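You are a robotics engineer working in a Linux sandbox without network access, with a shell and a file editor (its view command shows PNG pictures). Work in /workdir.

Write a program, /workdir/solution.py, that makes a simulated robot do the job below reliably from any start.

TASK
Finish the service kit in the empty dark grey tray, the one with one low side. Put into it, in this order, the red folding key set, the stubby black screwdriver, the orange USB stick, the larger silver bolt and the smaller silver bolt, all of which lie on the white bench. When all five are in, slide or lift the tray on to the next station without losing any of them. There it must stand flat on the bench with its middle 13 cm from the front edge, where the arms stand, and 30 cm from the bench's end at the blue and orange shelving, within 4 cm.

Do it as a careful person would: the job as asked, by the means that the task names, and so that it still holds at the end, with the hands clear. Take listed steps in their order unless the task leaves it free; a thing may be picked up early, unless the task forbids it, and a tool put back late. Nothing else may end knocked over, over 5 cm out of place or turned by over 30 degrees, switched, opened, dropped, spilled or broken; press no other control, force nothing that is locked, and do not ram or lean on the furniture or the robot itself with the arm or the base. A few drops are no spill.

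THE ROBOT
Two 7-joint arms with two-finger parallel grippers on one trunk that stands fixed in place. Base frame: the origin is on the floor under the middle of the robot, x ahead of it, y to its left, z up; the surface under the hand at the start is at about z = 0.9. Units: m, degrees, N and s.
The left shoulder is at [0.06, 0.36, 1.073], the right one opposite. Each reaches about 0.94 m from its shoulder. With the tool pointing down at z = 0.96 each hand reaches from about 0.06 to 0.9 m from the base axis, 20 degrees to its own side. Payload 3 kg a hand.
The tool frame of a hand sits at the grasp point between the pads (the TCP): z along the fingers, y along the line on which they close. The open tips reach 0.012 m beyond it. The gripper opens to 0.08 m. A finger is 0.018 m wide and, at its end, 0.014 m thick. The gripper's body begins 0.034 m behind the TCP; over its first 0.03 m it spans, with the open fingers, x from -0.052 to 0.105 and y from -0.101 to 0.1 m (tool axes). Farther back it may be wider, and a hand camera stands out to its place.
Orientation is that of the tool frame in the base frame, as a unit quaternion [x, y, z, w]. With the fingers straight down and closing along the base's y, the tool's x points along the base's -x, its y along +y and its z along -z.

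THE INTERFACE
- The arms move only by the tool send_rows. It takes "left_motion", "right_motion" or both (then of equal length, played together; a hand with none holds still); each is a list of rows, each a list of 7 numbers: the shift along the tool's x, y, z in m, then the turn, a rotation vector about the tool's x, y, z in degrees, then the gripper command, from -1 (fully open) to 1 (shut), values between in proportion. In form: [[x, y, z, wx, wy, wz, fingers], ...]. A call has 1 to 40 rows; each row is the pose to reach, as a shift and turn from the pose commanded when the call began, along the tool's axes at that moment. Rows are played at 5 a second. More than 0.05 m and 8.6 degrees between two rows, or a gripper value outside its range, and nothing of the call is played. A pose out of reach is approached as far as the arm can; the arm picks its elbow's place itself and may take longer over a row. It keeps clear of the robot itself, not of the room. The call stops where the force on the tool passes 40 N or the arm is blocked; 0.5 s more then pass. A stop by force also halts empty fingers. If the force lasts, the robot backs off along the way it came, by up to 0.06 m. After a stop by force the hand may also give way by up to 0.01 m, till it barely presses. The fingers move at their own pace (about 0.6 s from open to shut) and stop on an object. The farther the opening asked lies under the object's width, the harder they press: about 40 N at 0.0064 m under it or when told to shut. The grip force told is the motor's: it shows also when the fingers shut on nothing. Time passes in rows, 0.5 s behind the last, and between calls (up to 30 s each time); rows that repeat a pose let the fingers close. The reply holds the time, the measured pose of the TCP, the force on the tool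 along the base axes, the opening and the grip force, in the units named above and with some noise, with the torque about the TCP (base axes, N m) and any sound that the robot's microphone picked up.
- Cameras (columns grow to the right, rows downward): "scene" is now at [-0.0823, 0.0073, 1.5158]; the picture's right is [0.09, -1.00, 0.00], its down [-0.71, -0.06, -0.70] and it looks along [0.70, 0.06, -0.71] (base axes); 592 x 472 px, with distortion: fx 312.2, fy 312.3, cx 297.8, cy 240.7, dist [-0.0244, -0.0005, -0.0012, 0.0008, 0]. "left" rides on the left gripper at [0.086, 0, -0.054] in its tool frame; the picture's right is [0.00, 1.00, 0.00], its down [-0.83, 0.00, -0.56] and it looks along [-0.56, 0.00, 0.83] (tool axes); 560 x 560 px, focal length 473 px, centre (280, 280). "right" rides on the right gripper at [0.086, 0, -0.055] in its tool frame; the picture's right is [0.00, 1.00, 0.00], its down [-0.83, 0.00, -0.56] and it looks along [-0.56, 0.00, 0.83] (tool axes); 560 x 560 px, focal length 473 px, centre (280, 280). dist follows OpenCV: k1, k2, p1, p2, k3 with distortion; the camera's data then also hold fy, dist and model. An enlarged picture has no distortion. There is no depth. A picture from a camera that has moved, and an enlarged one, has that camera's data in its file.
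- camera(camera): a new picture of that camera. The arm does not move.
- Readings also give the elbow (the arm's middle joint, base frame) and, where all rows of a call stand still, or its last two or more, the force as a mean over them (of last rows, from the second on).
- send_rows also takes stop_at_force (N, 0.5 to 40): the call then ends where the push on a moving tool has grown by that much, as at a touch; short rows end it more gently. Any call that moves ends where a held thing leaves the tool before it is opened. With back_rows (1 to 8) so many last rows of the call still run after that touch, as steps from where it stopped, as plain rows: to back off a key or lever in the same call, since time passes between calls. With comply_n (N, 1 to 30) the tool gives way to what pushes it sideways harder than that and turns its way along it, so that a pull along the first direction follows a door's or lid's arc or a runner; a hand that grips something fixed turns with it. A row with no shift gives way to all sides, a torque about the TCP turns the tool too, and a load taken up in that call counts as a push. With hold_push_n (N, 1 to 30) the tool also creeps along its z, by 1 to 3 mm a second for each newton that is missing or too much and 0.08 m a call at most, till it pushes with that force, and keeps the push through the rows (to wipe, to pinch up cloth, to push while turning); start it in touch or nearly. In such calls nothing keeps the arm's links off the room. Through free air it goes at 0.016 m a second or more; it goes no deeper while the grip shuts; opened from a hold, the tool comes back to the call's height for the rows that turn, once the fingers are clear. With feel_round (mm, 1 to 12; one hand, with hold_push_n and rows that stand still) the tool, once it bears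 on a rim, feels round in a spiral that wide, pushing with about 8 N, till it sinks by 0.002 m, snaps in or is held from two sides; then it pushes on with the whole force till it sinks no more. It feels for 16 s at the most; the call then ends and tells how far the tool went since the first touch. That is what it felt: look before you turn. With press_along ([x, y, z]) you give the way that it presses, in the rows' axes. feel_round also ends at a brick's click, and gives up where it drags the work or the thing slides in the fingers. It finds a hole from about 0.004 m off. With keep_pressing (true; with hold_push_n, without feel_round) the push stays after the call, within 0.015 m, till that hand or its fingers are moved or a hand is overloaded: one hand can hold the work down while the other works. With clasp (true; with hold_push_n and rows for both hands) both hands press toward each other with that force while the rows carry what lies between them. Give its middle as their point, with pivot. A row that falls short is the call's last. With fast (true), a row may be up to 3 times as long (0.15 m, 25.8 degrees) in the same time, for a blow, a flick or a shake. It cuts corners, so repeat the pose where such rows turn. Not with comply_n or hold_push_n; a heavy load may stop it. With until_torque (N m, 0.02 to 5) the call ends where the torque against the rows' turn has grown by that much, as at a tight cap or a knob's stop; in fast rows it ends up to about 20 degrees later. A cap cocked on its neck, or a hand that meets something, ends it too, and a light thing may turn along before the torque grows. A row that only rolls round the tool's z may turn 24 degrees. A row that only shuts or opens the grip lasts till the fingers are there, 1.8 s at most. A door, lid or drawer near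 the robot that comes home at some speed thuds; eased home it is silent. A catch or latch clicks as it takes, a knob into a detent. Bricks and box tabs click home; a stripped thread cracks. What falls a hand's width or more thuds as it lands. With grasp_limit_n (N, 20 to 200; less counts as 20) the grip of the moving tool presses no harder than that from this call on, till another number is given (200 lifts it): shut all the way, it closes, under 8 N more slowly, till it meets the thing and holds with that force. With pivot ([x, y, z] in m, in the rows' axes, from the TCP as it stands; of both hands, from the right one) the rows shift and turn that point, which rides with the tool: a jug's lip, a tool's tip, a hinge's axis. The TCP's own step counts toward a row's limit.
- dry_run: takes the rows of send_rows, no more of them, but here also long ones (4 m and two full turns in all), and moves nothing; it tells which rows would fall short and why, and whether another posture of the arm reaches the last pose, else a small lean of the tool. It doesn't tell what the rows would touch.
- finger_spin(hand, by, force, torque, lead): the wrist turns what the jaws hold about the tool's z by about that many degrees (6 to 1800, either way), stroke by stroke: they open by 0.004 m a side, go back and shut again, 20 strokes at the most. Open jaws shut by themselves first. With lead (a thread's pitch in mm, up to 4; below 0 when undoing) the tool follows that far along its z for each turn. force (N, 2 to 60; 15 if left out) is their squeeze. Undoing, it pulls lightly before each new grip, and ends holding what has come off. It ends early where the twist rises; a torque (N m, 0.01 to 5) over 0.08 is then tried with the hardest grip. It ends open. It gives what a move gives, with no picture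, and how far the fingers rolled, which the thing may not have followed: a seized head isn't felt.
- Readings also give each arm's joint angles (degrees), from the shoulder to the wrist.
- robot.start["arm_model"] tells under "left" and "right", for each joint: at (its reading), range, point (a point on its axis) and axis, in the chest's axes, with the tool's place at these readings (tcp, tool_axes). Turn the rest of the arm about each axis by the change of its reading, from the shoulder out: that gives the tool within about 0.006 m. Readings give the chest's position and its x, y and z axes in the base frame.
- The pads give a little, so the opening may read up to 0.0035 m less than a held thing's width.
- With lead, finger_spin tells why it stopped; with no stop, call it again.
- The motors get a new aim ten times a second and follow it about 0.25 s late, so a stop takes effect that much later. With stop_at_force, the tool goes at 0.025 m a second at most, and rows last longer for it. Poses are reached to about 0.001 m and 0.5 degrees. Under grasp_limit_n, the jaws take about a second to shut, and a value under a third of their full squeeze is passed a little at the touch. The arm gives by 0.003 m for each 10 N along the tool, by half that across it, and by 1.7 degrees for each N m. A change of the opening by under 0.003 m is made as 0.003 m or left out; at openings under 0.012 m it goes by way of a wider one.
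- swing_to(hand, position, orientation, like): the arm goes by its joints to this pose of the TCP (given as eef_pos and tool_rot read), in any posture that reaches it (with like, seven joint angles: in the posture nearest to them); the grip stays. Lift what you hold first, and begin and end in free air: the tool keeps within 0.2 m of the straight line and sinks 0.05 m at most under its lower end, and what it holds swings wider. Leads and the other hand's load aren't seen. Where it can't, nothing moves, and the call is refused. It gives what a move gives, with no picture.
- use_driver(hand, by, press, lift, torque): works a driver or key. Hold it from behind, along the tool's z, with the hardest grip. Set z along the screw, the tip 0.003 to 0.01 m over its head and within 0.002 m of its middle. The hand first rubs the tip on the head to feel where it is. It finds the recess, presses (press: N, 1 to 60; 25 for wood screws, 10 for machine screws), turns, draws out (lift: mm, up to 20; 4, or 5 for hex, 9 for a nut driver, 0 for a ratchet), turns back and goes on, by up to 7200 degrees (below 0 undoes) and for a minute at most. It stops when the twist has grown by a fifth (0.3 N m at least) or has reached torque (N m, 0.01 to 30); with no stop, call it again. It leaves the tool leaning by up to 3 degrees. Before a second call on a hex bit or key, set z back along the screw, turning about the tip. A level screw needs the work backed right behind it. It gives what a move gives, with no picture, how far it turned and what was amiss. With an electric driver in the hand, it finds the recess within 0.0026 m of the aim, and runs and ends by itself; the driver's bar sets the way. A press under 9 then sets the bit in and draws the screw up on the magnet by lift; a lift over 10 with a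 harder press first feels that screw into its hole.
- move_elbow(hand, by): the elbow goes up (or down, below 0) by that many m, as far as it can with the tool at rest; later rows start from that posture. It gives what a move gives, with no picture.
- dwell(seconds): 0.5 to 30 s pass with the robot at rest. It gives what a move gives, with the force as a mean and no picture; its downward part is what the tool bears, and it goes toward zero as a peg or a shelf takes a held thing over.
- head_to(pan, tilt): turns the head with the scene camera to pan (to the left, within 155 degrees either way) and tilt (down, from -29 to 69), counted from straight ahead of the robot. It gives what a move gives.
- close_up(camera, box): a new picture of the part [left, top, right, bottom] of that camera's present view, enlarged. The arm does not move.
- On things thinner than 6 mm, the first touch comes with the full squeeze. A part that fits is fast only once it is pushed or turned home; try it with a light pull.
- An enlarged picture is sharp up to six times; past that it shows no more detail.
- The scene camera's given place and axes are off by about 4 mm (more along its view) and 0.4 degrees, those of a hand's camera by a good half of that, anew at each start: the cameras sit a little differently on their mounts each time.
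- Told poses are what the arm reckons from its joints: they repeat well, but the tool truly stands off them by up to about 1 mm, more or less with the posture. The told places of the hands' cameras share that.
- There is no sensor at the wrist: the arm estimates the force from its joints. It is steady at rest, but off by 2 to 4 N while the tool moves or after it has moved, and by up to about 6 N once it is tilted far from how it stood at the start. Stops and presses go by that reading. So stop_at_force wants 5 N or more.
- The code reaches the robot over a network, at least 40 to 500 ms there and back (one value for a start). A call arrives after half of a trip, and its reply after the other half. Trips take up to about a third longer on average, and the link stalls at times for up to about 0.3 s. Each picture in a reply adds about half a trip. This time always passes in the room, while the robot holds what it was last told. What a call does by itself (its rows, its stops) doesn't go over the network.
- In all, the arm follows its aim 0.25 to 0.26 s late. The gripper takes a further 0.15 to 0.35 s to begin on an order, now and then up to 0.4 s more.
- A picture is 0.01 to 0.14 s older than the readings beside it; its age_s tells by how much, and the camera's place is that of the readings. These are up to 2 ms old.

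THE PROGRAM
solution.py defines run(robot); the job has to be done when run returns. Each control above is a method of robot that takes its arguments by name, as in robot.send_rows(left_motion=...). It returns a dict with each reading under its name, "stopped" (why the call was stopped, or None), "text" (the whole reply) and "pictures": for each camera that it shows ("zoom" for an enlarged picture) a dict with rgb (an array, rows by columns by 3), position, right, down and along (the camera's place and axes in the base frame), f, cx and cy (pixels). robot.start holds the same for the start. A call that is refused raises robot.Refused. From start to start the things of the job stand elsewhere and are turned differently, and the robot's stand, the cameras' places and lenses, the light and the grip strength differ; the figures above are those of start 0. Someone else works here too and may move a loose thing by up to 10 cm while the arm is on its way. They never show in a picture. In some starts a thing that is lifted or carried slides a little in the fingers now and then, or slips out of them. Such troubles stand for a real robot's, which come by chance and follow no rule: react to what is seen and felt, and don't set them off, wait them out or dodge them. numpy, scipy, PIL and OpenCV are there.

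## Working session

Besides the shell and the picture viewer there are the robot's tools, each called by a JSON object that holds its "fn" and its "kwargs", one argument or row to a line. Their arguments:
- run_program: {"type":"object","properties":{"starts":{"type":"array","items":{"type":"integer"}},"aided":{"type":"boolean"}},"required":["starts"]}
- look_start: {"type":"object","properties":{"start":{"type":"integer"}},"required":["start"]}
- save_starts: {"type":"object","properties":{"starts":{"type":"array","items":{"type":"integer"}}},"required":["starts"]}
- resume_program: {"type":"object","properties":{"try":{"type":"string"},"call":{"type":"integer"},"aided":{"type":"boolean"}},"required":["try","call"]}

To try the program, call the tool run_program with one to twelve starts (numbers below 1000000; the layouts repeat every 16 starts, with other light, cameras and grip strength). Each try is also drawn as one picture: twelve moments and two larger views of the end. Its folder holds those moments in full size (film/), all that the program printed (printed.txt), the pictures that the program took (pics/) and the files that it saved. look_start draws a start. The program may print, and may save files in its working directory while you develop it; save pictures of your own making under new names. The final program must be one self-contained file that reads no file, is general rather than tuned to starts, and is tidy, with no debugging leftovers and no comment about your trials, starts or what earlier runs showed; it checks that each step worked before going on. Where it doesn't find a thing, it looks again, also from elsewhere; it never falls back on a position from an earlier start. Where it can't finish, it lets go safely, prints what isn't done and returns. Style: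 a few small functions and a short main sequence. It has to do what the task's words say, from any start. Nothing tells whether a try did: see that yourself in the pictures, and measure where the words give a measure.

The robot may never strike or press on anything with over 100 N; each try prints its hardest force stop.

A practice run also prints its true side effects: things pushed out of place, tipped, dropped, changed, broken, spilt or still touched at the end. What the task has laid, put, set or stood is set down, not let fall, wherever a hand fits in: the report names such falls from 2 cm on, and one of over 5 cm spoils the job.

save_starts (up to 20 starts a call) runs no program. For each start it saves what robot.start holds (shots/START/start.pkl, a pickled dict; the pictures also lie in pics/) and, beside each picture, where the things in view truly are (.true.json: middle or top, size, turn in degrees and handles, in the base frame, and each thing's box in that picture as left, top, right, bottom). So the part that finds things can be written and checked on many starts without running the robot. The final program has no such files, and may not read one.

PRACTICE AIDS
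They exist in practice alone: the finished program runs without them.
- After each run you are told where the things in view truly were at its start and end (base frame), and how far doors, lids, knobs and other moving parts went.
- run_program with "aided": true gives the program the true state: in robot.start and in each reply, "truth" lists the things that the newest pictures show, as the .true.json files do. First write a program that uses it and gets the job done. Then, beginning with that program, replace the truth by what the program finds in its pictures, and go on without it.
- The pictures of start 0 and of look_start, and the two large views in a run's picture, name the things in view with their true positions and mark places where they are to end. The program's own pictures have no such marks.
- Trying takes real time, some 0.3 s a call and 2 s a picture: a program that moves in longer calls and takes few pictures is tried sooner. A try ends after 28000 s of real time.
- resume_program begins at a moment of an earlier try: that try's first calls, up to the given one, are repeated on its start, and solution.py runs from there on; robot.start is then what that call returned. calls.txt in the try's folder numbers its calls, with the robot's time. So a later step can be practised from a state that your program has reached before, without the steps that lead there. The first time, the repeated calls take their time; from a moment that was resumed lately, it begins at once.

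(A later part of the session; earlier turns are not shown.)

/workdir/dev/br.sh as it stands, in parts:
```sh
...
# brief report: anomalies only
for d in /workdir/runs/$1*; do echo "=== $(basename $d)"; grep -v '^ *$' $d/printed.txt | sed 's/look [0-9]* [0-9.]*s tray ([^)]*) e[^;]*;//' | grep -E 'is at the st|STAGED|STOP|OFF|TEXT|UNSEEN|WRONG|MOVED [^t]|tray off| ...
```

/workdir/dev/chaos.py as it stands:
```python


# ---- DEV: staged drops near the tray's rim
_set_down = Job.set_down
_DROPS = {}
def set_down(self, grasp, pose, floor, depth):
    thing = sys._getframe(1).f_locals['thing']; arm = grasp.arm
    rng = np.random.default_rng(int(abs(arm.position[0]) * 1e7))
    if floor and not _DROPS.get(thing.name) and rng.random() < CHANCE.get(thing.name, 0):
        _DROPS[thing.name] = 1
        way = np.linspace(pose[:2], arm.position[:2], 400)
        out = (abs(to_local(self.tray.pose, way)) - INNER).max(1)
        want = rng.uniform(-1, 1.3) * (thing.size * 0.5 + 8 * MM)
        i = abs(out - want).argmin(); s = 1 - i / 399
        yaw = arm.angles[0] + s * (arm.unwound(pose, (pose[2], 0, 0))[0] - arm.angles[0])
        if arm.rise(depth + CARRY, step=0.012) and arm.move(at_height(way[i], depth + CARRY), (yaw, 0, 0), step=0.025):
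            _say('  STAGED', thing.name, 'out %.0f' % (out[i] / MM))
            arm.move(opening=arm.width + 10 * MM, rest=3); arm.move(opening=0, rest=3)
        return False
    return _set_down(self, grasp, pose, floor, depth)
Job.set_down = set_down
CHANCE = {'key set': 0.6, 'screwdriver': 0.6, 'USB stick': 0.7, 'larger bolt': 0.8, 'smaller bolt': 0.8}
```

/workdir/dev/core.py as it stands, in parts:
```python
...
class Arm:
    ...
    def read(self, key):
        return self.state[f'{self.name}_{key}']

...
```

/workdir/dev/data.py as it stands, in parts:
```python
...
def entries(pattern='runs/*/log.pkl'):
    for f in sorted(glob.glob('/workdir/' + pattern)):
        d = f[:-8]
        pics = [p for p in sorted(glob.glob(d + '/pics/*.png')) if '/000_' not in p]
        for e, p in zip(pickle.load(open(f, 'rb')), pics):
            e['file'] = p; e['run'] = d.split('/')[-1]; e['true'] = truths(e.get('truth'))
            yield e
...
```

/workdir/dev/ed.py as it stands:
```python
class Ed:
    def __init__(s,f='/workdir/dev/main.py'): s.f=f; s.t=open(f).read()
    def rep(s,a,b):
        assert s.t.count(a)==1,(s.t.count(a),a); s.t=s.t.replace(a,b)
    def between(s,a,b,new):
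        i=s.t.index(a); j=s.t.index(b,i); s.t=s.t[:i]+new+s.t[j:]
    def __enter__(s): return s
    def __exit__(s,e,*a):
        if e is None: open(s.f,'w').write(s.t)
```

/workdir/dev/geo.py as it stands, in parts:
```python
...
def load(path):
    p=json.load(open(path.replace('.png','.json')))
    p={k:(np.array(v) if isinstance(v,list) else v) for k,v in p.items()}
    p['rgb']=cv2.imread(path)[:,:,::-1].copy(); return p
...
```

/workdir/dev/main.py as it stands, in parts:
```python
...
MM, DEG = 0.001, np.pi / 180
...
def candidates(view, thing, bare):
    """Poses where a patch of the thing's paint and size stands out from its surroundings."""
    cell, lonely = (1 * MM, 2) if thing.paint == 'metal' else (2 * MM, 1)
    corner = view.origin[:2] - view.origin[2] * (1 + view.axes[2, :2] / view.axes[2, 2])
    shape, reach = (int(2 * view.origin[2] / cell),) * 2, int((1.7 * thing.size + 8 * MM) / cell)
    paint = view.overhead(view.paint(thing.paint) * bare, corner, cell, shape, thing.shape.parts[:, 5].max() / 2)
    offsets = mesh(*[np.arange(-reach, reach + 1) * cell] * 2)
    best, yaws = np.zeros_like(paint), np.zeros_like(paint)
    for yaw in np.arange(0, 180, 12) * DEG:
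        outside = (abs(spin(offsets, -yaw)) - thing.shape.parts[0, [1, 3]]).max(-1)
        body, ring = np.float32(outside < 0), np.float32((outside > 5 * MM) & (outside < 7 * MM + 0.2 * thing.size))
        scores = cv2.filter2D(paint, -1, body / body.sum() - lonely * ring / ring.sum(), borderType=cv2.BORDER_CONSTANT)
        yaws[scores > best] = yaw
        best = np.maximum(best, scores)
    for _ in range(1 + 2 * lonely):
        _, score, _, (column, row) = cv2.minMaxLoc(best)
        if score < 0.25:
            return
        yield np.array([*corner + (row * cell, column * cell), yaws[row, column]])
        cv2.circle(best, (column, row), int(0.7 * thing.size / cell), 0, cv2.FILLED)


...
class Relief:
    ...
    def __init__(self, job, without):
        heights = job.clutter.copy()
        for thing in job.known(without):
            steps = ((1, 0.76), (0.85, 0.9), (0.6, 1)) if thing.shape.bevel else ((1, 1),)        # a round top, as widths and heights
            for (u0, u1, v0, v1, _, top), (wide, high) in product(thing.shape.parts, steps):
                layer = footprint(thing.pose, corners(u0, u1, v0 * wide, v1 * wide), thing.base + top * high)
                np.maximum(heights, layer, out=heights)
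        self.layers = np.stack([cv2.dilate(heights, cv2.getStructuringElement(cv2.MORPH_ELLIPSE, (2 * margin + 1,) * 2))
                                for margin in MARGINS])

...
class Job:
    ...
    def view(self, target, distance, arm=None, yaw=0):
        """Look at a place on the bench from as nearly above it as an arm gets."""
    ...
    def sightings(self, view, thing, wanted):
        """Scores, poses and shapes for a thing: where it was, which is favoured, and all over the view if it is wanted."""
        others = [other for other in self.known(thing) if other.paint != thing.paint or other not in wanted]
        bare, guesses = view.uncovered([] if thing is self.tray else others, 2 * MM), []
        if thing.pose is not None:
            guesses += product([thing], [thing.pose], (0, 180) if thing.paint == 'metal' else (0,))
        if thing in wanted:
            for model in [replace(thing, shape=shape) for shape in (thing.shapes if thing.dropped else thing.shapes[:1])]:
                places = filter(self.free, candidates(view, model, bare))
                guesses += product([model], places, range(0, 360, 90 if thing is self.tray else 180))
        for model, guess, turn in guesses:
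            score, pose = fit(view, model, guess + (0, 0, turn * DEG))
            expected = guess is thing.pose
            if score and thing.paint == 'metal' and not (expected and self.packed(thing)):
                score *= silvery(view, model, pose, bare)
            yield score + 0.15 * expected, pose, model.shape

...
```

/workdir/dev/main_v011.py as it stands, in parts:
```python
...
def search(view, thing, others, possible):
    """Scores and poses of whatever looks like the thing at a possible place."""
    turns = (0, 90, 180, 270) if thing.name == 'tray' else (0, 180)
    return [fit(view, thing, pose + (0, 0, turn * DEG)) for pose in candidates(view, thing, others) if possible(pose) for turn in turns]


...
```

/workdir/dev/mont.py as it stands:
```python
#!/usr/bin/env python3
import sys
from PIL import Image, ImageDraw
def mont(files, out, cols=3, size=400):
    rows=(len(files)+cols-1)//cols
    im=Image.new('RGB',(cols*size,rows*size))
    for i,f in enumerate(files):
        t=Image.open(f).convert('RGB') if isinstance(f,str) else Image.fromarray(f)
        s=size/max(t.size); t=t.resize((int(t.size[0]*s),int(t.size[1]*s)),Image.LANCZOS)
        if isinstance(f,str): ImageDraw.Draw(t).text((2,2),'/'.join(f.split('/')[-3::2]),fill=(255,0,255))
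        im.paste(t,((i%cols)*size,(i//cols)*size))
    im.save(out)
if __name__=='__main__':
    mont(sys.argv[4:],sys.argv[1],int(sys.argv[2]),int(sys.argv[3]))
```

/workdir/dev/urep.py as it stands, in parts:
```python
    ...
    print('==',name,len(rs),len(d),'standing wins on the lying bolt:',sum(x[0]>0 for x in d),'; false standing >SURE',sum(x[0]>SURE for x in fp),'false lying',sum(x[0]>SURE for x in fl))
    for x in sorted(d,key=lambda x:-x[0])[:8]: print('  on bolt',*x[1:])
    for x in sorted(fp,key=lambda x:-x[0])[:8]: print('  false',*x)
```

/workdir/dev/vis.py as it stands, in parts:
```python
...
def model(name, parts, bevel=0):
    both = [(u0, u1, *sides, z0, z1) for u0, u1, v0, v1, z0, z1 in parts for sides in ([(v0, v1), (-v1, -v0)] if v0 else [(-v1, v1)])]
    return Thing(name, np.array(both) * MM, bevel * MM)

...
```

```bash
cd /workdir && sed -i 's/for x in sorted(d,key=lambda x:-x\[0\])\[:8\]/for x in sorted([x for x in d if not 80<x[-1]<100],key=lambda x:-x[0])[:7]/' dev/urep.py && python3 dev/urep.py | grep -v '  false' && python3 dev/mont.py /tmp/m.png 3 460 runs/012_start304/pics/172_left.png runs/013_start301/pics/158_right.png runs/013_start307/pics/176_right.png
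```

```text
== larger bolt 393 167 standing wins on the lying bolt: 1 ; false standing >SURE 0 false lying 0
  on bolt 0.98 0.79 012_start304/172_left True 0.21 0
  on bolt 0.75 0.74 013_start307/176_right False 0.21 0
  on bolt 0.76 0.82 012_start304/156_left True 0.21 0
  on bolt 1.02 1.09 013_start301/158_right False 0.18 119
  on bolt 0.79 0.88 012_start304/139_left True 0.21 0
  on bolt 0.69 0.62 013_start307/144_right False 0.21 0
  on bolt 0.68 0.8 012_start307/205_right False 0.21 0
== smaller bolt 278 148 standing wins on the lying bolt: 16 ; false standing >SURE 0 false lying 2
  on bolt 0.9 0.91 012_start302/053_right False 0.26 0
  on bolt 0.8 0.83 012_start307/279_right False 0.42 154
  on bolt 1.26 1.31 012_start304/121_right False 0.15 0
  on bolt 0.73 0.74 012_start307/264_right False 0.42 154
  on bolt 0.93 1.03 012_start302/110_right False 0.23 0
  on bolt 0.93 1.03 013_start300/139_right False 0.2 0
  on bolt 0.84 0.99 012_start300/170_right False 0.2 0
```

View /tmp/m.png

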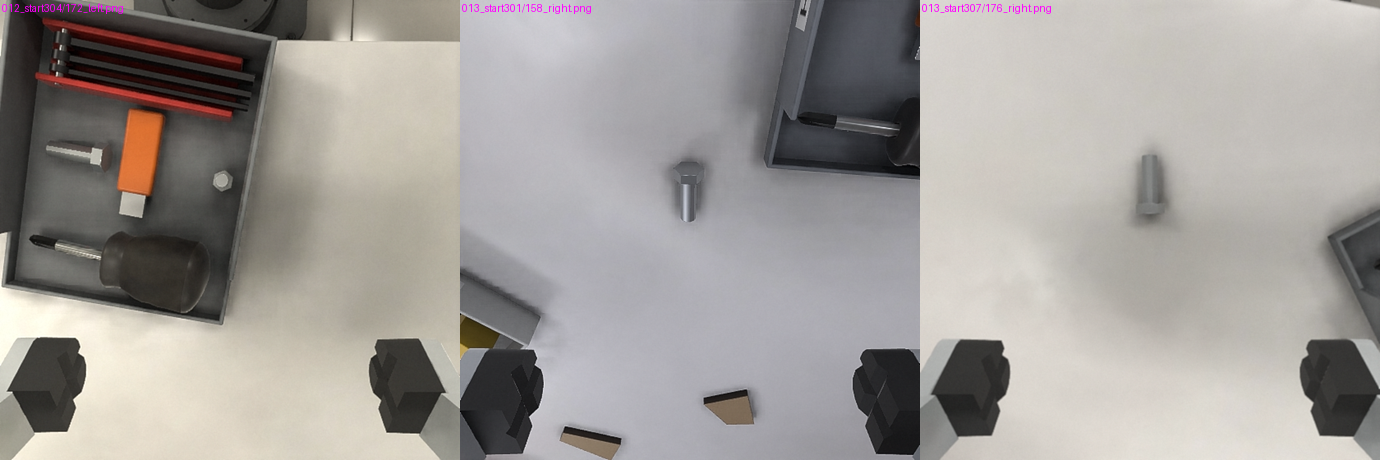

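```bash
cd /workdir && python3 - <<'E'
import sys; sys.path.insert(0,'dev')
from ed import Ed
with Ed() as e:
    e.rep("yield score + 0.15 * expected, pose, model.shape","yield score + 0.15 * expected - 0.25 * model.shape.upright, pose, model.shape     # a head alone looks upright")
    e.rep("""            steps = ((1, 0.76), (0.85, 0.9), (0.6, 1)) if thing.shape.bevel else ((1, 1),)        # a round top, as widths and heights
""","""            steps = ((1, 0.76), (0.85, 0.9), (0.6, 1)) if thing.shape.bevel else ((1, 1),)      # a round top: widths, heights
""")
    e.rep("    shape, reach = (int(2 * view.origin[2] / cell),) * 2,","    extent, reach = (int(2 * view.origin[2] / cell),) * 2,")
    e.rep("corner, cell, shape, thing.shape.parts","corner, cell, extent, thing.shape.parts")
E
awk 'length>130' dev/main.py
cat > dev/resume_dropped.py <<'E'


# ---- DEV: resumed after a slip of the larger bolt
_make_things = make_things
def make_things():
    things = _make_things(); things[4].dropped = True
    return things
E
cat dev/main.py dev/overlay.py dev/resume_dropped.py > solution.py
```

```text
(no output)
```

{"fn": "resume_program", "kwargs": {
  "try": "019_start7042",
  "call": 96,
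  "aided": true
}}

```text
start 7042: the program ran to its end; ended at 352 s after 61 calls; force stops 0; side effects: none; picture: runs/020_start7042/film.png
truly, at the start (base frame, m): folding key set middle [0.658, -0.28, 0.908], turned 104.0 degrees; catch tray middle [0.557, 0.124, 0.916], turned 98.0 degrees; stubby screwdriver middle [0.564, -0.288, 0.916], turned 98.0 degrees; usb stick middle [0.826, 0.115, 0.904], turned -70.0 degrees; large bolt middle [0.581, -0.085, 0.907], turned -31.0 degrees; small bolt middle [0.661, 0.057, 0.905], turned 160.0 degrees; bench front strip top [0.605, -0.22, 0.9], turned -90.0 degrees; thick folding key middle [0.65, -0.273, 0.912], turned to -0.0 degrees (shut 0.0, open 180.0); middle folding key middle [0.657, -0.271, 0.912], turned to -0.0 degrees (shut 0.0, open 180.0); thin folding key middle [0.663, -0.27, 0.912], turned to -0.0 degrees (shut 0.0, open 180.0); fibreboard offcut middle [0.803, 0.213, 0.903], turned -125.0 degrees
truly, at the end (base frame, m): folding key set middle [0.61, 0.283, 0.91], turned -172.0 degrees; catch tray middle [0.599, 0.332, 0.916], turned 98.0 degrees; stubby screwdriver middle [0.591, 0.377, 0.919], turned 10.0 degrees; usb stick middle [0.601, 0.33, 0.907], turned 8.0 degrees; large bolt middle [0.636, 0.332, 0.917], turned -23.0 degrees; small bolt middle [0.566, 0.324, 0.907], turned -171.0 degrees; bench front strip top [0.605, -0.22, 0.9], turned -90.0 degrees; thin folding key middle [0.6, 0.289, 0.915], turned to -0.0 degrees (shut 0.0, open 180.0); middle folding key middle [0.601, 0.283, 0.915], turned to -0.0 degrees (shut 0.0, open 180.0); thick folding key middle [0.602, 0.276, 0.915], turned to -0.0 degrees (shut 0.0, open 180.0); fibreboard offcut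 middle [0.803, 0.213, 0.903], turned -125.0 degrees; marker pen middle [0.8, 0.49, 0.909], turned -78.0 degrees; hex key middle [0.87, 0.38, 0.902], turned -110.0 degrees; fibreboard offcut middle [0.923, 0.161, 0.903], turned -70.0 degrees; yellow cube middle [0.85, 0.022, 0.915], turned -102.0 degrees; belt conveyor middle [0.885, -0.602, 0.941], turned -92.0 degrees
truly, parts that move: thick folding key turns from 0 (shut) to 180 (open) degrees: -0 at the start, -0 to -0 on the way, -0 at the end; middle folding key turns from 0 (shut) to 180 (open) degrees: -0 at the start, -0 to -0 on the way, -0 at the end; thin folding key turns from 0 (shut) to 180 (open) degrees: -0 at the start, -0 to -0 on the way, -0 at the end
```

```bash
cd /workdir && cp dev/main.py solution.py && grep -v '^ *$' runs/020_start7042/printed.txt | cut -c1-260; ls runs/020_start7042/pics | grep png | tail -12 | tr '\n' ' '
```

```text
  245 look 13 11.5s tray (558 126 98) e3/-0; key set (568 77 -171) e2/2 IN; screwdriver (531 168 9) e3/-0 IN; USB stick (560 119 97) e4/-0 IN; larger bolt (599 -26 -10) e5/6 z-1 tilt96; smaller bolt (661 59 159) e2/-1
  245 bench (468 632 0) (470 630 0)
  260 look 15 0.6s tray (557 125 98) e1/-0
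  260   grasp key set left (0, 180, 0, 0, 15) cost 113.9 depth 22.0 yaw 7 0.4s
  263 look 17 0.5s key set (566 77 -173) e2/0 IN
  263   grasp screwdriver left (0, 0, 0, 0, 0) cost 1.3 depth 22.2 yaw 6 0.0s
  266 look 19 0.3s screwdriver (530 168 8) e3/-1 IN
  266   grasp USB stick left (0, 180, 0, 0, 0) cost 1.8 depth 13.5 yaw -83 0.1s
  270 look 21 0.5s USB stick (560 117 97) e2/-0 IN
  275 look 23 0.6s larger bolt (599 -29 15) e2/31 z-1 tilt96
  275   grasp larger bolt left (0, 0, 0, 0, 0) cost 1.4 depth 19.4 yaw 15 0.1s
  285   width 7.3 z 19.7 slot (-5 -34 -90) 0.8s
  294   release 30 z 22.7 width 7.3
  300 look 35 1.0s tray (556 126 98) e2/-0; larger bolt (593 126 2) e3/25 z1 tilt96 IN
  304 look 37 0.3s smaller bolt (660 58 160) e1/0
  304   grasp smaller bolt left (0, 180, 0, 0, 0) cost 0.4 depth 13.5 yaw -20 0.1s
  313   width 9.8 z 13.6 slot (-4 35 90) 0.9s
  323   release 44 z 16.8 width 9.8
  329 look 49 1.0s tray (557 125 98) e2/-0; smaller bolt (523 118 -173) e2/-1 IN
  329   grasp tray left (0, 180, 0, 0, 0) cost 0.6 depth 33.0 yaw 8 0.0s
  331 look 51 0.7s tray (557 126 98) e2/-0
  331   grasp tray left (0, 180, 0, 0, 0) cost 0.6 depth 33.0 yaw 8 0.0s
  346   release 56 z 32.9 width 1.7
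  352 look 61 2.2s tray (598 334 98) e3/0; key set (609 284 -172) e2/-0 IN; screwdriver (572 375 8) e2/-2 IN; USB stick (601 327 98) e3/0 IN; larger bolt (634 335 6) e3/29 z1 tilt96 IN; smaller bolt (564 326 -169) e3/2 IN
The tray is at the station. All five things are in it.
tray off [-1.  2.] [('key set', '(-50 -4 90)', 2, 0), ('screwdriver', '(45 21 -88)', 2, 0), ('USB stick', '(-9 -2 0)', 2, 90), ('larger bolt', '(-5 -37 -121)', 1, 96), ('smaller bolt', '(-3 34 91)', 2, 0)]
135_right.png 137_right.png 140_left.png 142_left.png 144_left.png 146_left.png 149_left.png 162_left.png 164_left.png 178_left.png 180_left.png 191_left.png 
```

```bash
cd /workdir && python3 - <<'E'
t=open('dev/chaos.py').read()
t=t.replace("if floor and not _DROPS.get(thing.name) and rng.random() < CHANCE.get(thing.name, 0):\n        _DROPS[thing.name] = 1",
"if floor and _DROPS.get(thing.name, 0) < CHANCE[thing.name]:\n        _DROPS[thing.name] = _DROPS.get(thing.name, 0) + 1")
t=t.replace("want = rng.uniform(-1, 1.3) * (thing.size * 0.5 + 8 * MM)",
"want = rng.uniform(-0.3, 1.5) * (thing.size * 0.5 + 8 * MM) if _DROPS[thing.name] == CHANCE[thing.name] else rng.uniform(15, 70) * MM + thing.size * 0.5")
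t=t[:t.index("CHANCE = {")]+"CHANCE = {'key set': 1, 'screwdriver': 2, 'USB stick': 2, 'larger bolt': 3, 'smaller bolt': 3}\n"
open('dev/chaos2.py','w').write(t)
E
cat dev/main.py dev/overlay.py dev/chaos2.py > solution.py && python3 -c "import solution"
```

```text
(no output)
```

{"fn": "run_program", "kwargs": {
  "starts": [322,327,332,333],
  "aided": true
}}

```text
start 322: the program ran to its end; ended at 405 s after 232 calls; force stops 0; side effects: none; picture: runs/021_start322/film.png
truly, at the start (base frame, m): folding key set middle [0.658, -0.28, 0.908], turned 104.0 degrees; catch tray middle [0.557, 0.124, 0.916], turned 98.0 degrees; stubby screwdriver middle [0.564, -0.288, 0.916], turned 98.0 degrees; usb stick middle [0.826, 0.115, 0.904], turned -70.0 degrees; large bolt middle [0.581, -0.085, 0.907], turned -31.0 degrees; small bolt middle [0.661, 0.057, 0.905], turned 160.0 degrees; bench front strip top [0.605, -0.22, 0.9], turned -90.0 degrees; thick folding key middle [0.65, -0.273, 0.912], turned to -0.0 degrees (shut 0.0, open 180.0); middle folding key middle [0.657, -0.271, 0.912], turned to -0.0 degrees (shut 0.0, open 180.0); thin folding key middle [0.663, -0.27, 0.912], turned to -0.0 degrees (shut 0.0, open 180.0); fibreboard offcut middle [0.803, 0.213, 0.903], turned -125.0 degrees; green cube middle [0.85, -0.072, 0.915], turned -100.0 degrees; motor plug middle [0.963, -0.352, 0.96], turned -92.0 degrees; hex key middle [0.87, 0.38, 0.902], turned -110.0 degrees; marker pen middle [0.8, 0.49, 0.909], turned -78.0 degrees; red cube middle [0.85, -0.025, 0.915], turned -89.0 degrees
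truly, at the end (base frame, m): folding key set middle [0.668, -0.04, 0.914], turned -168.0 degrees; catch tray middle [0.557, 0.125, 0.916], turned 97.0 degrees; stubby screwdriver middle [0.564, -0.288, 0.916], turned 98.0 degrees; usb stick middle [0.826, 0.115, 0.904], turned -70.0 degrees; large bolt middle [0.581, -0.085, 0.907], turned -31.0 degrees; small bolt middle [0.661, 0.057, 0.905], turned 160.0 degrees; bench front strip top [0.605, -0.22, 0.9], turned -90.0 degrees; thin folding key middle [0.661, -0.046, 0.921], turned to 0.0 degrees (shut 0.0, open 180.0); middle folding key middle [0.661, -0.046, 0.915], turned to 0.0 degrees (shut 0.0, open 180.0); thick folding key middle [0.661, -0.046, 0.908], turned to 0.0 degrees (shut 0.0, open 180.0); red cube middle [0.85, -0.025, 0.915], turned -89.0 degrees; green cube middle [0.85, -0.072, 0.915], turned -100.0 degrees; yellow cube middle [0.85, 0.022, 0.915], turned -102.0 degrees; yellow cube middle [0.908, -0.025, 0.915], turned -98.0 degrees; green cube middle [0.908, -0.072, 0.915], turned -85.0 degrees; blue cube middle [0.908, 0.022, 0.915], turned -87.0 degrees
truly, parts that move: thick folding key turns from 0 (shut) to 180 (open) degrees: -0 at the start, -0 to 0.5 on the way, 0 at the end; middle folding key turns from 0 (shut) to 180 (open) degrees: -0 at the start, -0 to 0.3 on the way, 0 at the end; thin folding key turns from 0 (shut) to 180 (open) degrees: -0 at the start, -0 to -0 on the way, 0 at the end

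start 327: the program ran to its end; ended at 566 s after 268 calls; force stops 0; side effects: large bolt was let fall 4 cm into its place; small bolt was let fall 4 cm into its place; picture: runs/021_start327/film.png
truly, at the start (base frame, m): folding key set middle [0.63, -0.085, 0.908], turned 174.0 degrees; catch tray middle [0.536, 0.038, 0.916], turned -2.0 degrees; stubby screwdriver middle [0.475, -0.356, 0.916], turned -49.0 degrees; usb stick middle [0.776, 0.165, 0.904], turned -70.0 degrees; large bolt middle [0.654, -0.254, 0.907], turned 136.0 degrees; small bolt middle [0.674, 0.395, 0.905], turned 71.0 degrees; bench front strip top [0.555, -0.17, 0.9], turned -90.0 degrees; fibreboard offcut middle [0.753, 0.263, 0.903], turned -125.0 degrees; hex key middle [0.82, 0.43, 0.902], turned -110.0 degrees; thick folding key middle [0.621, -0.09, 0.912], turned to -0.0 degrees (shut 0.0, open 180.0); fibreboard offcut middle [0.873, 0.211, 0.903], turned -70.0 degrees; middle folding key middle [0.621, -0.083, 0.912], turned to -0.0 degrees (shut 0.0, open 180.0); thin folding key middle [0.622, -0.077, 0.912], turned to -0.0 degrees (shut 0.0, open 180.0); yellow cube middle [0.8, 0.072, 0.915], turned -102.0 degrees; marker pen middle [0.75, 0.54, 0.909], turned -78.0 degrees; red cube middle [0.8, 0.025, 0.915], turned -89.0 degrees
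truly, at the end (base frame, m): folding key set middle [0.499, 0.38, 0.91], turned 87.0 degrees; catch tray middle [0.551, 0.379, 0.916], turned -3.0 degrees; stubby screwdriver middle [0.594, 0.376, 0.912], turned 88.0 degrees; usb stick middle [0.546, 0.382, 0.907], turned -93.0 degrees; large bolt middle [0.53, 0.345, 0.907], turned -112.0 degrees; small bolt middle [0.526, 0.419, 0.907], turned 87.0 degrees; bench front strip top [0.555, -0.17, 0.9], turned -90.0 degrees; thin folding key middle [0.507, 0.388, 0.915], turned to -0.0 degrees (shut 0.0, open 180.0); middle folding key middle [0.501, 0.389, 0.915], turned to -0.0 degrees (shut 0.0, open 180.0); thick folding key middle [0.494, 0.389, 0.915], turned to -0.0 degrees (shut 0.0, open 180.0); fibreboard offcut middle [0.753, 0.263, 0.903], turned -125.0 degrees; hex key middle [0.82, 0.43, 0.902], turned -110.0 degrees; marker pen middle [0.75, 0.54, 0.909], turned -78.0 degrees; fibreboard offcut middle [0.873, 0.211, 0.903], turned -70.0 degrees; yellow cube middle [0.8, 0.072, 0.915], turned -102.0 degrees; blue cube middle [0.858, 0.072, 0.915], turned -87.0 degrees
truly, parts that move: thick folding key turns from 0 (shut) to 180 (open) degrees: -0 at the start, -0 to -0 on the way, -0 at the end; middle folding key turns from 0 (shut) to 180 (open) degrees: -0 at the start, -0 to -0 on the way, -0 at the end; thin folding key turns from 0 (shut) to 180 (open) degrees: -0 at the start, -0 to -0 on the way, -0 at the end

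start 332: the program ran to its end; ended at 521 s after 263 calls; force stops 0; side effects: none; picture: runs/021_start332/film.png
truly, at the start (base frame, m): folding key set middle [0.639, -0.206, 0.908], turned 4.0 degrees; catch tray middle [0.506, 0.078, 0.916], turned 4.0 degrees; stubby screwdriver middle [0.51, -0.323, 0.916], turned 11.0 degrees; usb stick middle [0.776, 0.115, 0.904], turned -70.0 degrees; large bolt middle [0.472, -0.161, 0.907], turned -55.0 degrees; small bolt middle [0.458, 0.18, 0.905], turned 58.0 degrees; bench front strip top [0.555, -0.22, 0.9], turned -90.0 degrees; thick folding key middle [0.647, -0.199, 0.912], turned to -0.0 degrees (shut 0.0, open 180.0); middle folding key middle [0.648, -0.207, 0.912], turned to -0.0 degrees (shut 0.0, open 180.0); thin folding key middle [0.648, -0.213, 0.912], turned to -0.0 degrees (shut 0.0, open 180.0); green cube middle [0.8, -0.072, 0.915], turned -100.0 degrees; red cube middle [0.8, -0.025, 0.915], turned -89.0 degrees; fibreboard offcut middle [0.753, 0.213, 0.903], turned -125.0 degrees; yellow cube middle [0.8, 0.022, 0.915], turned -102.0 degrees; green cube middle [0.858, -0.072, 0.915], turned -85.0 degrees; yellow cube middle [0.858, -0.025, 0.915], turned -98.0 degrees
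truly, at the end (base frame, m): folding key set middle [0.496, 0.318, 0.91], turned 95.0 degrees; catch tray middle [0.547, 0.331, 0.916], turned 5.0 degrees; stubby screwdriver middle [0.59, 0.334, 0.916], turned 91.0 degrees; usb stick middle [0.541, 0.335, 0.907], turned -85.0 degrees; large bolt middle [0.541, 0.296, 0.907], turned -95.0 degrees; small bolt middle [0.539, 0.365, 0.907], turned -87.0 degrees; bench front strip top [0.555, -0.22, 0.9], turned -90.0 degrees; thin folding key middle [0.503, 0.327, 0.915], turned to -0.0 degrees (shut 0.0, open 180.0); middle folding key middle [0.497, 0.327, 0.915], turned to -0.0 degrees (shut 0.0, open 180.0); thick folding key middle [0.489, 0.326, 0.915], turned to -0.0 degrees (shut 0.0, open 180.0); fibreboard offcut middle [0.753, 0.213, 0.903], turned -125.0 degrees; hex key middle [0.82, 0.38, 0.902], turned -110.0 degrees; marker pen middle [0.75, 0.49, 0.909], turned -78.0 degrees; fibreboard offcut middle [0.873, 0.161, 0.903], turned -70.0 degrees; yellow cube middle [0.8, 0.022, 0.915], turned -102.0 degrees; red cube middle [0.8, -0.025, 0.915], turned -89.0 degrees
truly, parts that move: thick folding key turns from 0 (shut) to 180 (open) degrees: -0 at the start, -0 to -0 on the way, -0 at the end; middle folding key turns from 0 (shut) to 180 (open) degrees: -0 at the start, -0 to -0 on the way, -0 at the end; thin folding key turns from 0 (shut) to 180 (open) degrees: -0 at the start, -0 to -0 on the way, -0 at the end

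start 333: the program ran to its end; ended at 498 s after 288 calls; force stops 0; side effects: folding key set was let fall 4 cm into its place; picture: runs/021_start333/film.png
truly, at the start (base frame, m): folding key set middle [0.519, -0.12, 0.908], turned 44.0 degrees; catch tray middle [0.501, 0.076, 0.916], turned 38.0 degrees; stubby screwdriver middle [0.471, -0.238, 0.916], turned -104.0 degrees; usb stick middle [0.776, 0.115, 0.904], turned -70.0 degrees; large bolt middle [0.67, -0.07, 0.907], turned -87.0 degrees; small bolt middle [0.569, 0.4, 0.905], turned 124.0 degrees; bench front strip top [0.555, -0.22, 0.9], turned -90.0 degrees; fibreboard offcut middle [0.753, 0.214, 0.903], turned -125.0 degrees; thick folding key middle [0.521, -0.109, 0.912], turned to -0.0 degrees (shut 0.0, open 180.0); middle folding key middle [0.526, -0.115, 0.912], turned to -0.0 degrees (shut 0.0, open 180.0); thin folding key middle [0.53, -0.119, 0.912], turned to -0.0 degrees (shut 0.0, open 180.0); hex key middle [0.82, 0.38, 0.902], turned -110.0 degrees; marker pen middle [0.75, 0.49, 0.909], turned -78.0 degrees; fibreboard offcut middle [0.873, 0.162, 0.903], turned -70.0 degrees; yellow cube middle [0.8, 0.022, 0.915], turned -102.0 degrees; red cube middle [0.8, -0.025, 0.915], turned -89.0 degrees
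truly, at the end (base frame, m): folding key set middle [0.462, 0.044, 0.91], turned 128.0 degrees; catch tray middle [0.501, 0.078, 0.916], turned 37.0 degrees; stubby screwdriver middle [0.536, 0.104, 0.919], turned -53.0 degrees; usb stick middle [0.497, 0.075, 0.907], turned -52.0 degrees; large bolt middle [0.52, 0.05, 0.909], turned -47.0 degrees; small bolt middle [0.072, 0.206, 0.051], turned -37.0 degrees; bench front strip top [0.555, -0.22, 0.9], turned -90.0 degrees; thin folding key middle [0.463, 0.055, 0.915], turned to -0.0 degrees (shut 0.0, open 180.0); middle folding key middle [0.458, 0.051, 0.915], turned to -0.0 degrees (shut 0.0, open 180.0); thick folding key middle [0.452, 0.047, 0.915], turned to -0.0 degrees (shut 0.0, open 180.0); fibreboard offcut middle [0.753, 0.214, 0.903], turned -125.0 degrees; yellow cube middle [0.8, 0.022, 0.915], turned -102.0 degrees; hex key middle [0.82, 0.38, 0.902], turned -110.0 degrees; fibreboard offcut middle [0.873, 0.162, 0.903], turned -70.0 degrees; red cube middle [0.8, -0.025, 0.915], turned -89.0 degrees; marker pen middle [0.75, 0.49, 0.909], turned -78.0 degrees
truly, parts that move: thick folding key turns from 0 (shut) to 180 (open) degrees: -0 at the start, -0 to -0 on the way, -0 at the end; middle folding key turns from 0 (shut) to 180 (open) degrees: -0 at the start, -0 to -0 on the way, -0 at the end; thin folding key turns from 0 (shut) to 180 (open) degrees: -0 at the start, -0 to -0 on the way, -0 at the end; top pedestal drawer slides from 0 (shut) to 455 (open) mm: 0 at the start, 0 to 0 on the way, 0 at the end
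```

```bash
cd /workdir && cp dev/main.py solution.py && grep -v '^ *$' runs/021_start322/printed.txt | cut -c1-190 | sed 's/look [0-9]* [0-9.]*s tray ([^)]*) e[^;]*;/T/' | sed -n '3,42p'; echo; grep -v '^ *$' runs/021_start333/printed.txt | cut -c1-200 | awk '/STAGED smaller/{f=1} f' | head -24
```

```text
   36 look 16 0.7s tray (556 124 98) e1/-0
   43 look 19 0.3s key set (658 -280 103) e1/-1
   43   grasp key set right (0, 180, 0, 0, 0) cost 2.1 depth 15.0 yaw -77 0.1s
   51   width 27.8 z 14.7 slot (-19 -1 90) 0.3s
   56   STAGED key set out 33
The key set slipped out of the fingers.
   59   release 27 z 61.7 width 0.0
   63 T key set (580 25 167) e1/-0
   63   grasp key set right (1, 180, 0, 0, -8) cost 23.5 depth 17.7 yaw -13 0.5s
   66 look 33 0.4s key set (581 25 167) e0/-0
   66   grasp key set right (1, 180, 0, 0, -8) cost 23.4 depth 17.7 yaw -13 0.4s
   75   width 28.3 z 18.3 slot None 0.0s
   77   STOP 38 rise set_down slip [595.  21.  64.] 0.0
The key set slipped out of the fingers.
   77   release 38 z 64.5 width 0.0
   81 T key set (585 16 15) e2/-180 z0 tilt90
   81   grasp key set right (1, 0, 0, 0, 0) cost 4.2 depth 15.0 yaw 15 0.1s
   84 look 44 0.4s key set (588 14 15) e5/-180 z0 tilt90
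   84   grasp key set right (0, 0, 0, 0, 0) cost 2.1 depth 15.0 yaw 15 0.1s
   91   width 14.3 z 14.7 slot (-18 3 -90) 0.3s
   97   STOP 51 lower set_down touch [557. 106.  41.] 0.0145
  105   release 54 z 15.3 width 14.5
  110 T UNSEEN key set (670 -40 8) e3/180 z0 tilt90
  114 look 61 0.3s key set (670 -46 8) e5/-180 z0 tilt90
  114   grasp key set right (0, 0, 0, 0, 0) cost 0.6 depth 15.0 yaw 8 0.1s
  115 look 63 0.3s key set (670 -46 9) e4/-179 z0 tilt90
  115   grasp key set right (0, 0, 0, 0, 0) cost 0.6 depth 15.0 yaw 9 0.1s
  123   width 14.3 z 15.8 slot (-19 3 -90) 0.3s
  130   STOP 70 lower set_down touch [558. 106.  42.] 0.0143
  137   release 73 z 17.0 width 14.3
  143 T UNSEEN key set (670 -40 9) e1/179 z0 tilt90
  146 look 80 0.3s key set (673 -46 10) e5/-180 z0 tilt90
  146   grasp key set right (0, 0, 0, 0, 0) cost 0.6 depth 15.0 yaw 10 0.1s
  148 look 82 0.3s key set (672 -45 10) e4/180 z0 tilt90
  148   grasp key set right (0, 0, 0, 0, 0) cost 0.6 depth 15.0 yaw 10 0.1s
  155   width 14.5 z 15.4 slot (-20 3 -90) 0.3s
  162   STOP 89 lower set_down touch [557. 106.  40.] 0.0145
  170   release 92 z 16.2 width 14.5
  176 T UNSEEN key set (670 -40 10) e2/179 z0 tilt90
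  179 look 99 0.3s key set (668 -36 11) e4/-180 z0 tilt90

  383   STAGED smaller bolt out 33
The smaller bolt slipped out of the fingers.
  386   release 222 z 59.7 width 0.0
  390 look 226 1.1s tray (500 79 37) e1/0; smaller bolt (507 204 128) e1/1
  390   grasp smaller bolt left (0, 180, 0, 0, 0) cost 1.1 depth 13.5 yaw -52 0.1s
  393 look 228 0.4s smaller bolt (506 204 128) e1/1
  393   grasp smaller bolt left (0, 180, 0, 0, 0) cost 0.8 depth 13.5 yaw -52 0.1s
  401   width 9.9 z 13.8 slot (-6 36 90) 0.9s
  403   STOP 233 rise set_down slip [509. 199.  60.] 0.0
  403   TEXT 233 heard: thud
The smaller bolt slipped out of the fingers.
  403   release 233 z 60.0 width 0.0
  404   TEXT 234 heard: thud, thud, thud, thud
  408 look 237 1.0s tray (500 79 37) e1/0; UNSEEN smaller bolt (506 203 128) e443/165
  411 look 239 0.4s UNSEEN smaller bolt (506 203 128) e443/165
  413 look 241 0.9s UNSEEN smaller bolt (506 203 128) e443/165
  429 look 252 4.9s UNSEEN smaller bolt (506 203 128) e443/165
  429 bench (418 630 0) (420 630 0)
  437 look 254 0.4s UNSEEN smaller bolt (506 203 128) e443/165
  440 look 256 0.8s UNSEEN smaller bolt (506 203 128) e440/164
  455 look 267 5.4s UNSEEN smaller bolt (506 203 128) e440/164
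  455 bench (418 630 0) (420 630 0)
  466 look 270 0.4s UNSEEN smaller bolt (506 203 128) e440/164
  468 look 272 0.9s UNSEEN smaller bolt (506 203 128) e437/164
```

```bash
cd /workdir && python3 - <<'E'
import sys,re,glob,pickle; sys.path.insert(0,'dev')
from data import *
np.set_printoptions(suppress=True,precision=0)
side=[]
for f in sorted(glob.glob('runs/*/log.pkl')):
    run=f.split('/')[1]; es=list(entries(f)); txt=open(f[:-7]+'printed.txt').read().split('\n'); name=None
    for e in es:
        k=e['true'].get('key set')
        if k and k[2]>20: side.append((e['file'][9:],round(k[2]),e['tag'],round(e['pic']['position'][2]-.9,2)))
    for l in txt:
        m=re.search(r'grasp (.*?) (left|right) (\(.*?\))',l)
        if m: name=m[1]; key=m[3]
        m=re.search(r'STOP (\d+) (\w+) (\w+) slip \[(.*)\]',l)
        if m and name:
            c=int(m[1]); p=np.array(m[4].split(),float)
            nxt=[e for e in es if e.get('call',0)>c and name in e['true']]
            print(run,name,key,m[2],p,'->',None if not nxt else (nxt[0]['true'][name][0][:2]*1000-p[:2],round(nxt[0]['true'][name][2])))
import collections
print(collections.Counter((s[0].split('/')[1],s[1]) for s in side))
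pickle.dump(side,open('/tmp/side.pkl','wb'))
E
d=runs/021_start322/pics; ls $d | grep png | sed -n '12,20p' | tr '\n' ' '
```

```text
011_start225 smaller bolt (0, 180, 0, 0, 0) set_down [556.  39.  61.] -> (array([ 1., 38.]), 119)
011_start235 larger bolt (0, 0, 0, 0, 0) lower [563. 202.  28.] -> (array([18.,  1.]), 60)
011_start249 screwdriver (0, 180, 0, 0, 0) set_down [ 556. -168.   68.] -> (array([-34., -12.]), 0)
011_start259 key set (0, 0, 0, 0, 0) set_down [ 546. -170.   62.] -> (array([  5., -33.]), 0)
012_start300 key set (0, 0, 0, 0, 0) set_down [ 587. -112.   61.] -> (array([ 22., -40.]), 0)
012_start302 smaller bolt (0, 0, 0, 0, 0) set_down [578.  58.  60.] -> (array([ -2., -10.]), 60)
012_start302 smaller bolt (0, 0, 0, 0, 0) lower [534. 164.  43.] -> (array([-5., -6.]), 169)
013_start300 key set (0, 0, 0, 0, 0) set_down [536.  -9.  62.] -> (array([  9., -26.]), 0)
013_start307 screwdriver (0, 180, 0, 0, 0) rise [ 517. -120.   71.] -> (array([16., -4.]), 154)
014_start307 key set (0, 0, 0, 0, 0) set_down [ 553. -214.   61.] -> (array([ -5., -22.]), 0)
021_start322 key set (1, 180, 0, 0, -8) rise [595.  21.  64.] -> (array([-11.,  -3.]), 90)
021_start333 key set (1, 0, 0, 0, 0) rise [512. -33.  42.] -> (array([32.,  0.]), 0)
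021_start333 key set (0, 0, 0, 0, 0) set_down [486.  63.  61.] -> (array([-1.,  0.]), 0)
021_start333 screwdriver (0, 180, 0, 0, 0) rise [494. -80.  64.] -> (array([ 3., -5.]), 0)
021_start333 smaller bolt (0, 180, 0, 0, 0) rise [509. 199.  60.] -> (array([-446.,   13.]), 0)
Counter({('012_start301', 180): 40, ('021_start322', 90): 31, ('013_start313', 180): 20, ('013_start311', 90): 18, ('013_start311', 80): 2})
039_right.png 041_right.png 053_right.png 055_right.png 074_right.png 077_right.png 079_right.png 097_right.png 100_right.png 
```

```bash
cd /workdir && python3 - <<'E'
import pickle,sys; sys.path.insert(0,'dev')
from mont import mont
side=pickle.load(open('/tmp/side.pkl','rb'))
pick=lambda run,n=0:[s[0] for s in side if run in s[0] and s[3]<0.3][n]
fs=['runs/021_start322/pics/055_right.png','runs/021_start322/pics/079_right.png',pick('013_start311'),pick('013_start311',-1),pick('012_start301'),pick('013_start313')]
print(fs); mont(fs,'/tmp/m.png',3,480)
E
```

```text
['runs/021_start322/pics/055_right.png', 'runs/021_start322/pics/079_right.png', 'runs/013_start311/pics/039_left.png', 'runs/013_start311/pics/201_left.png', 'runs/012_start301/pics/039_right.png', 'runs/013_start313/pics/038_left.png']
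```

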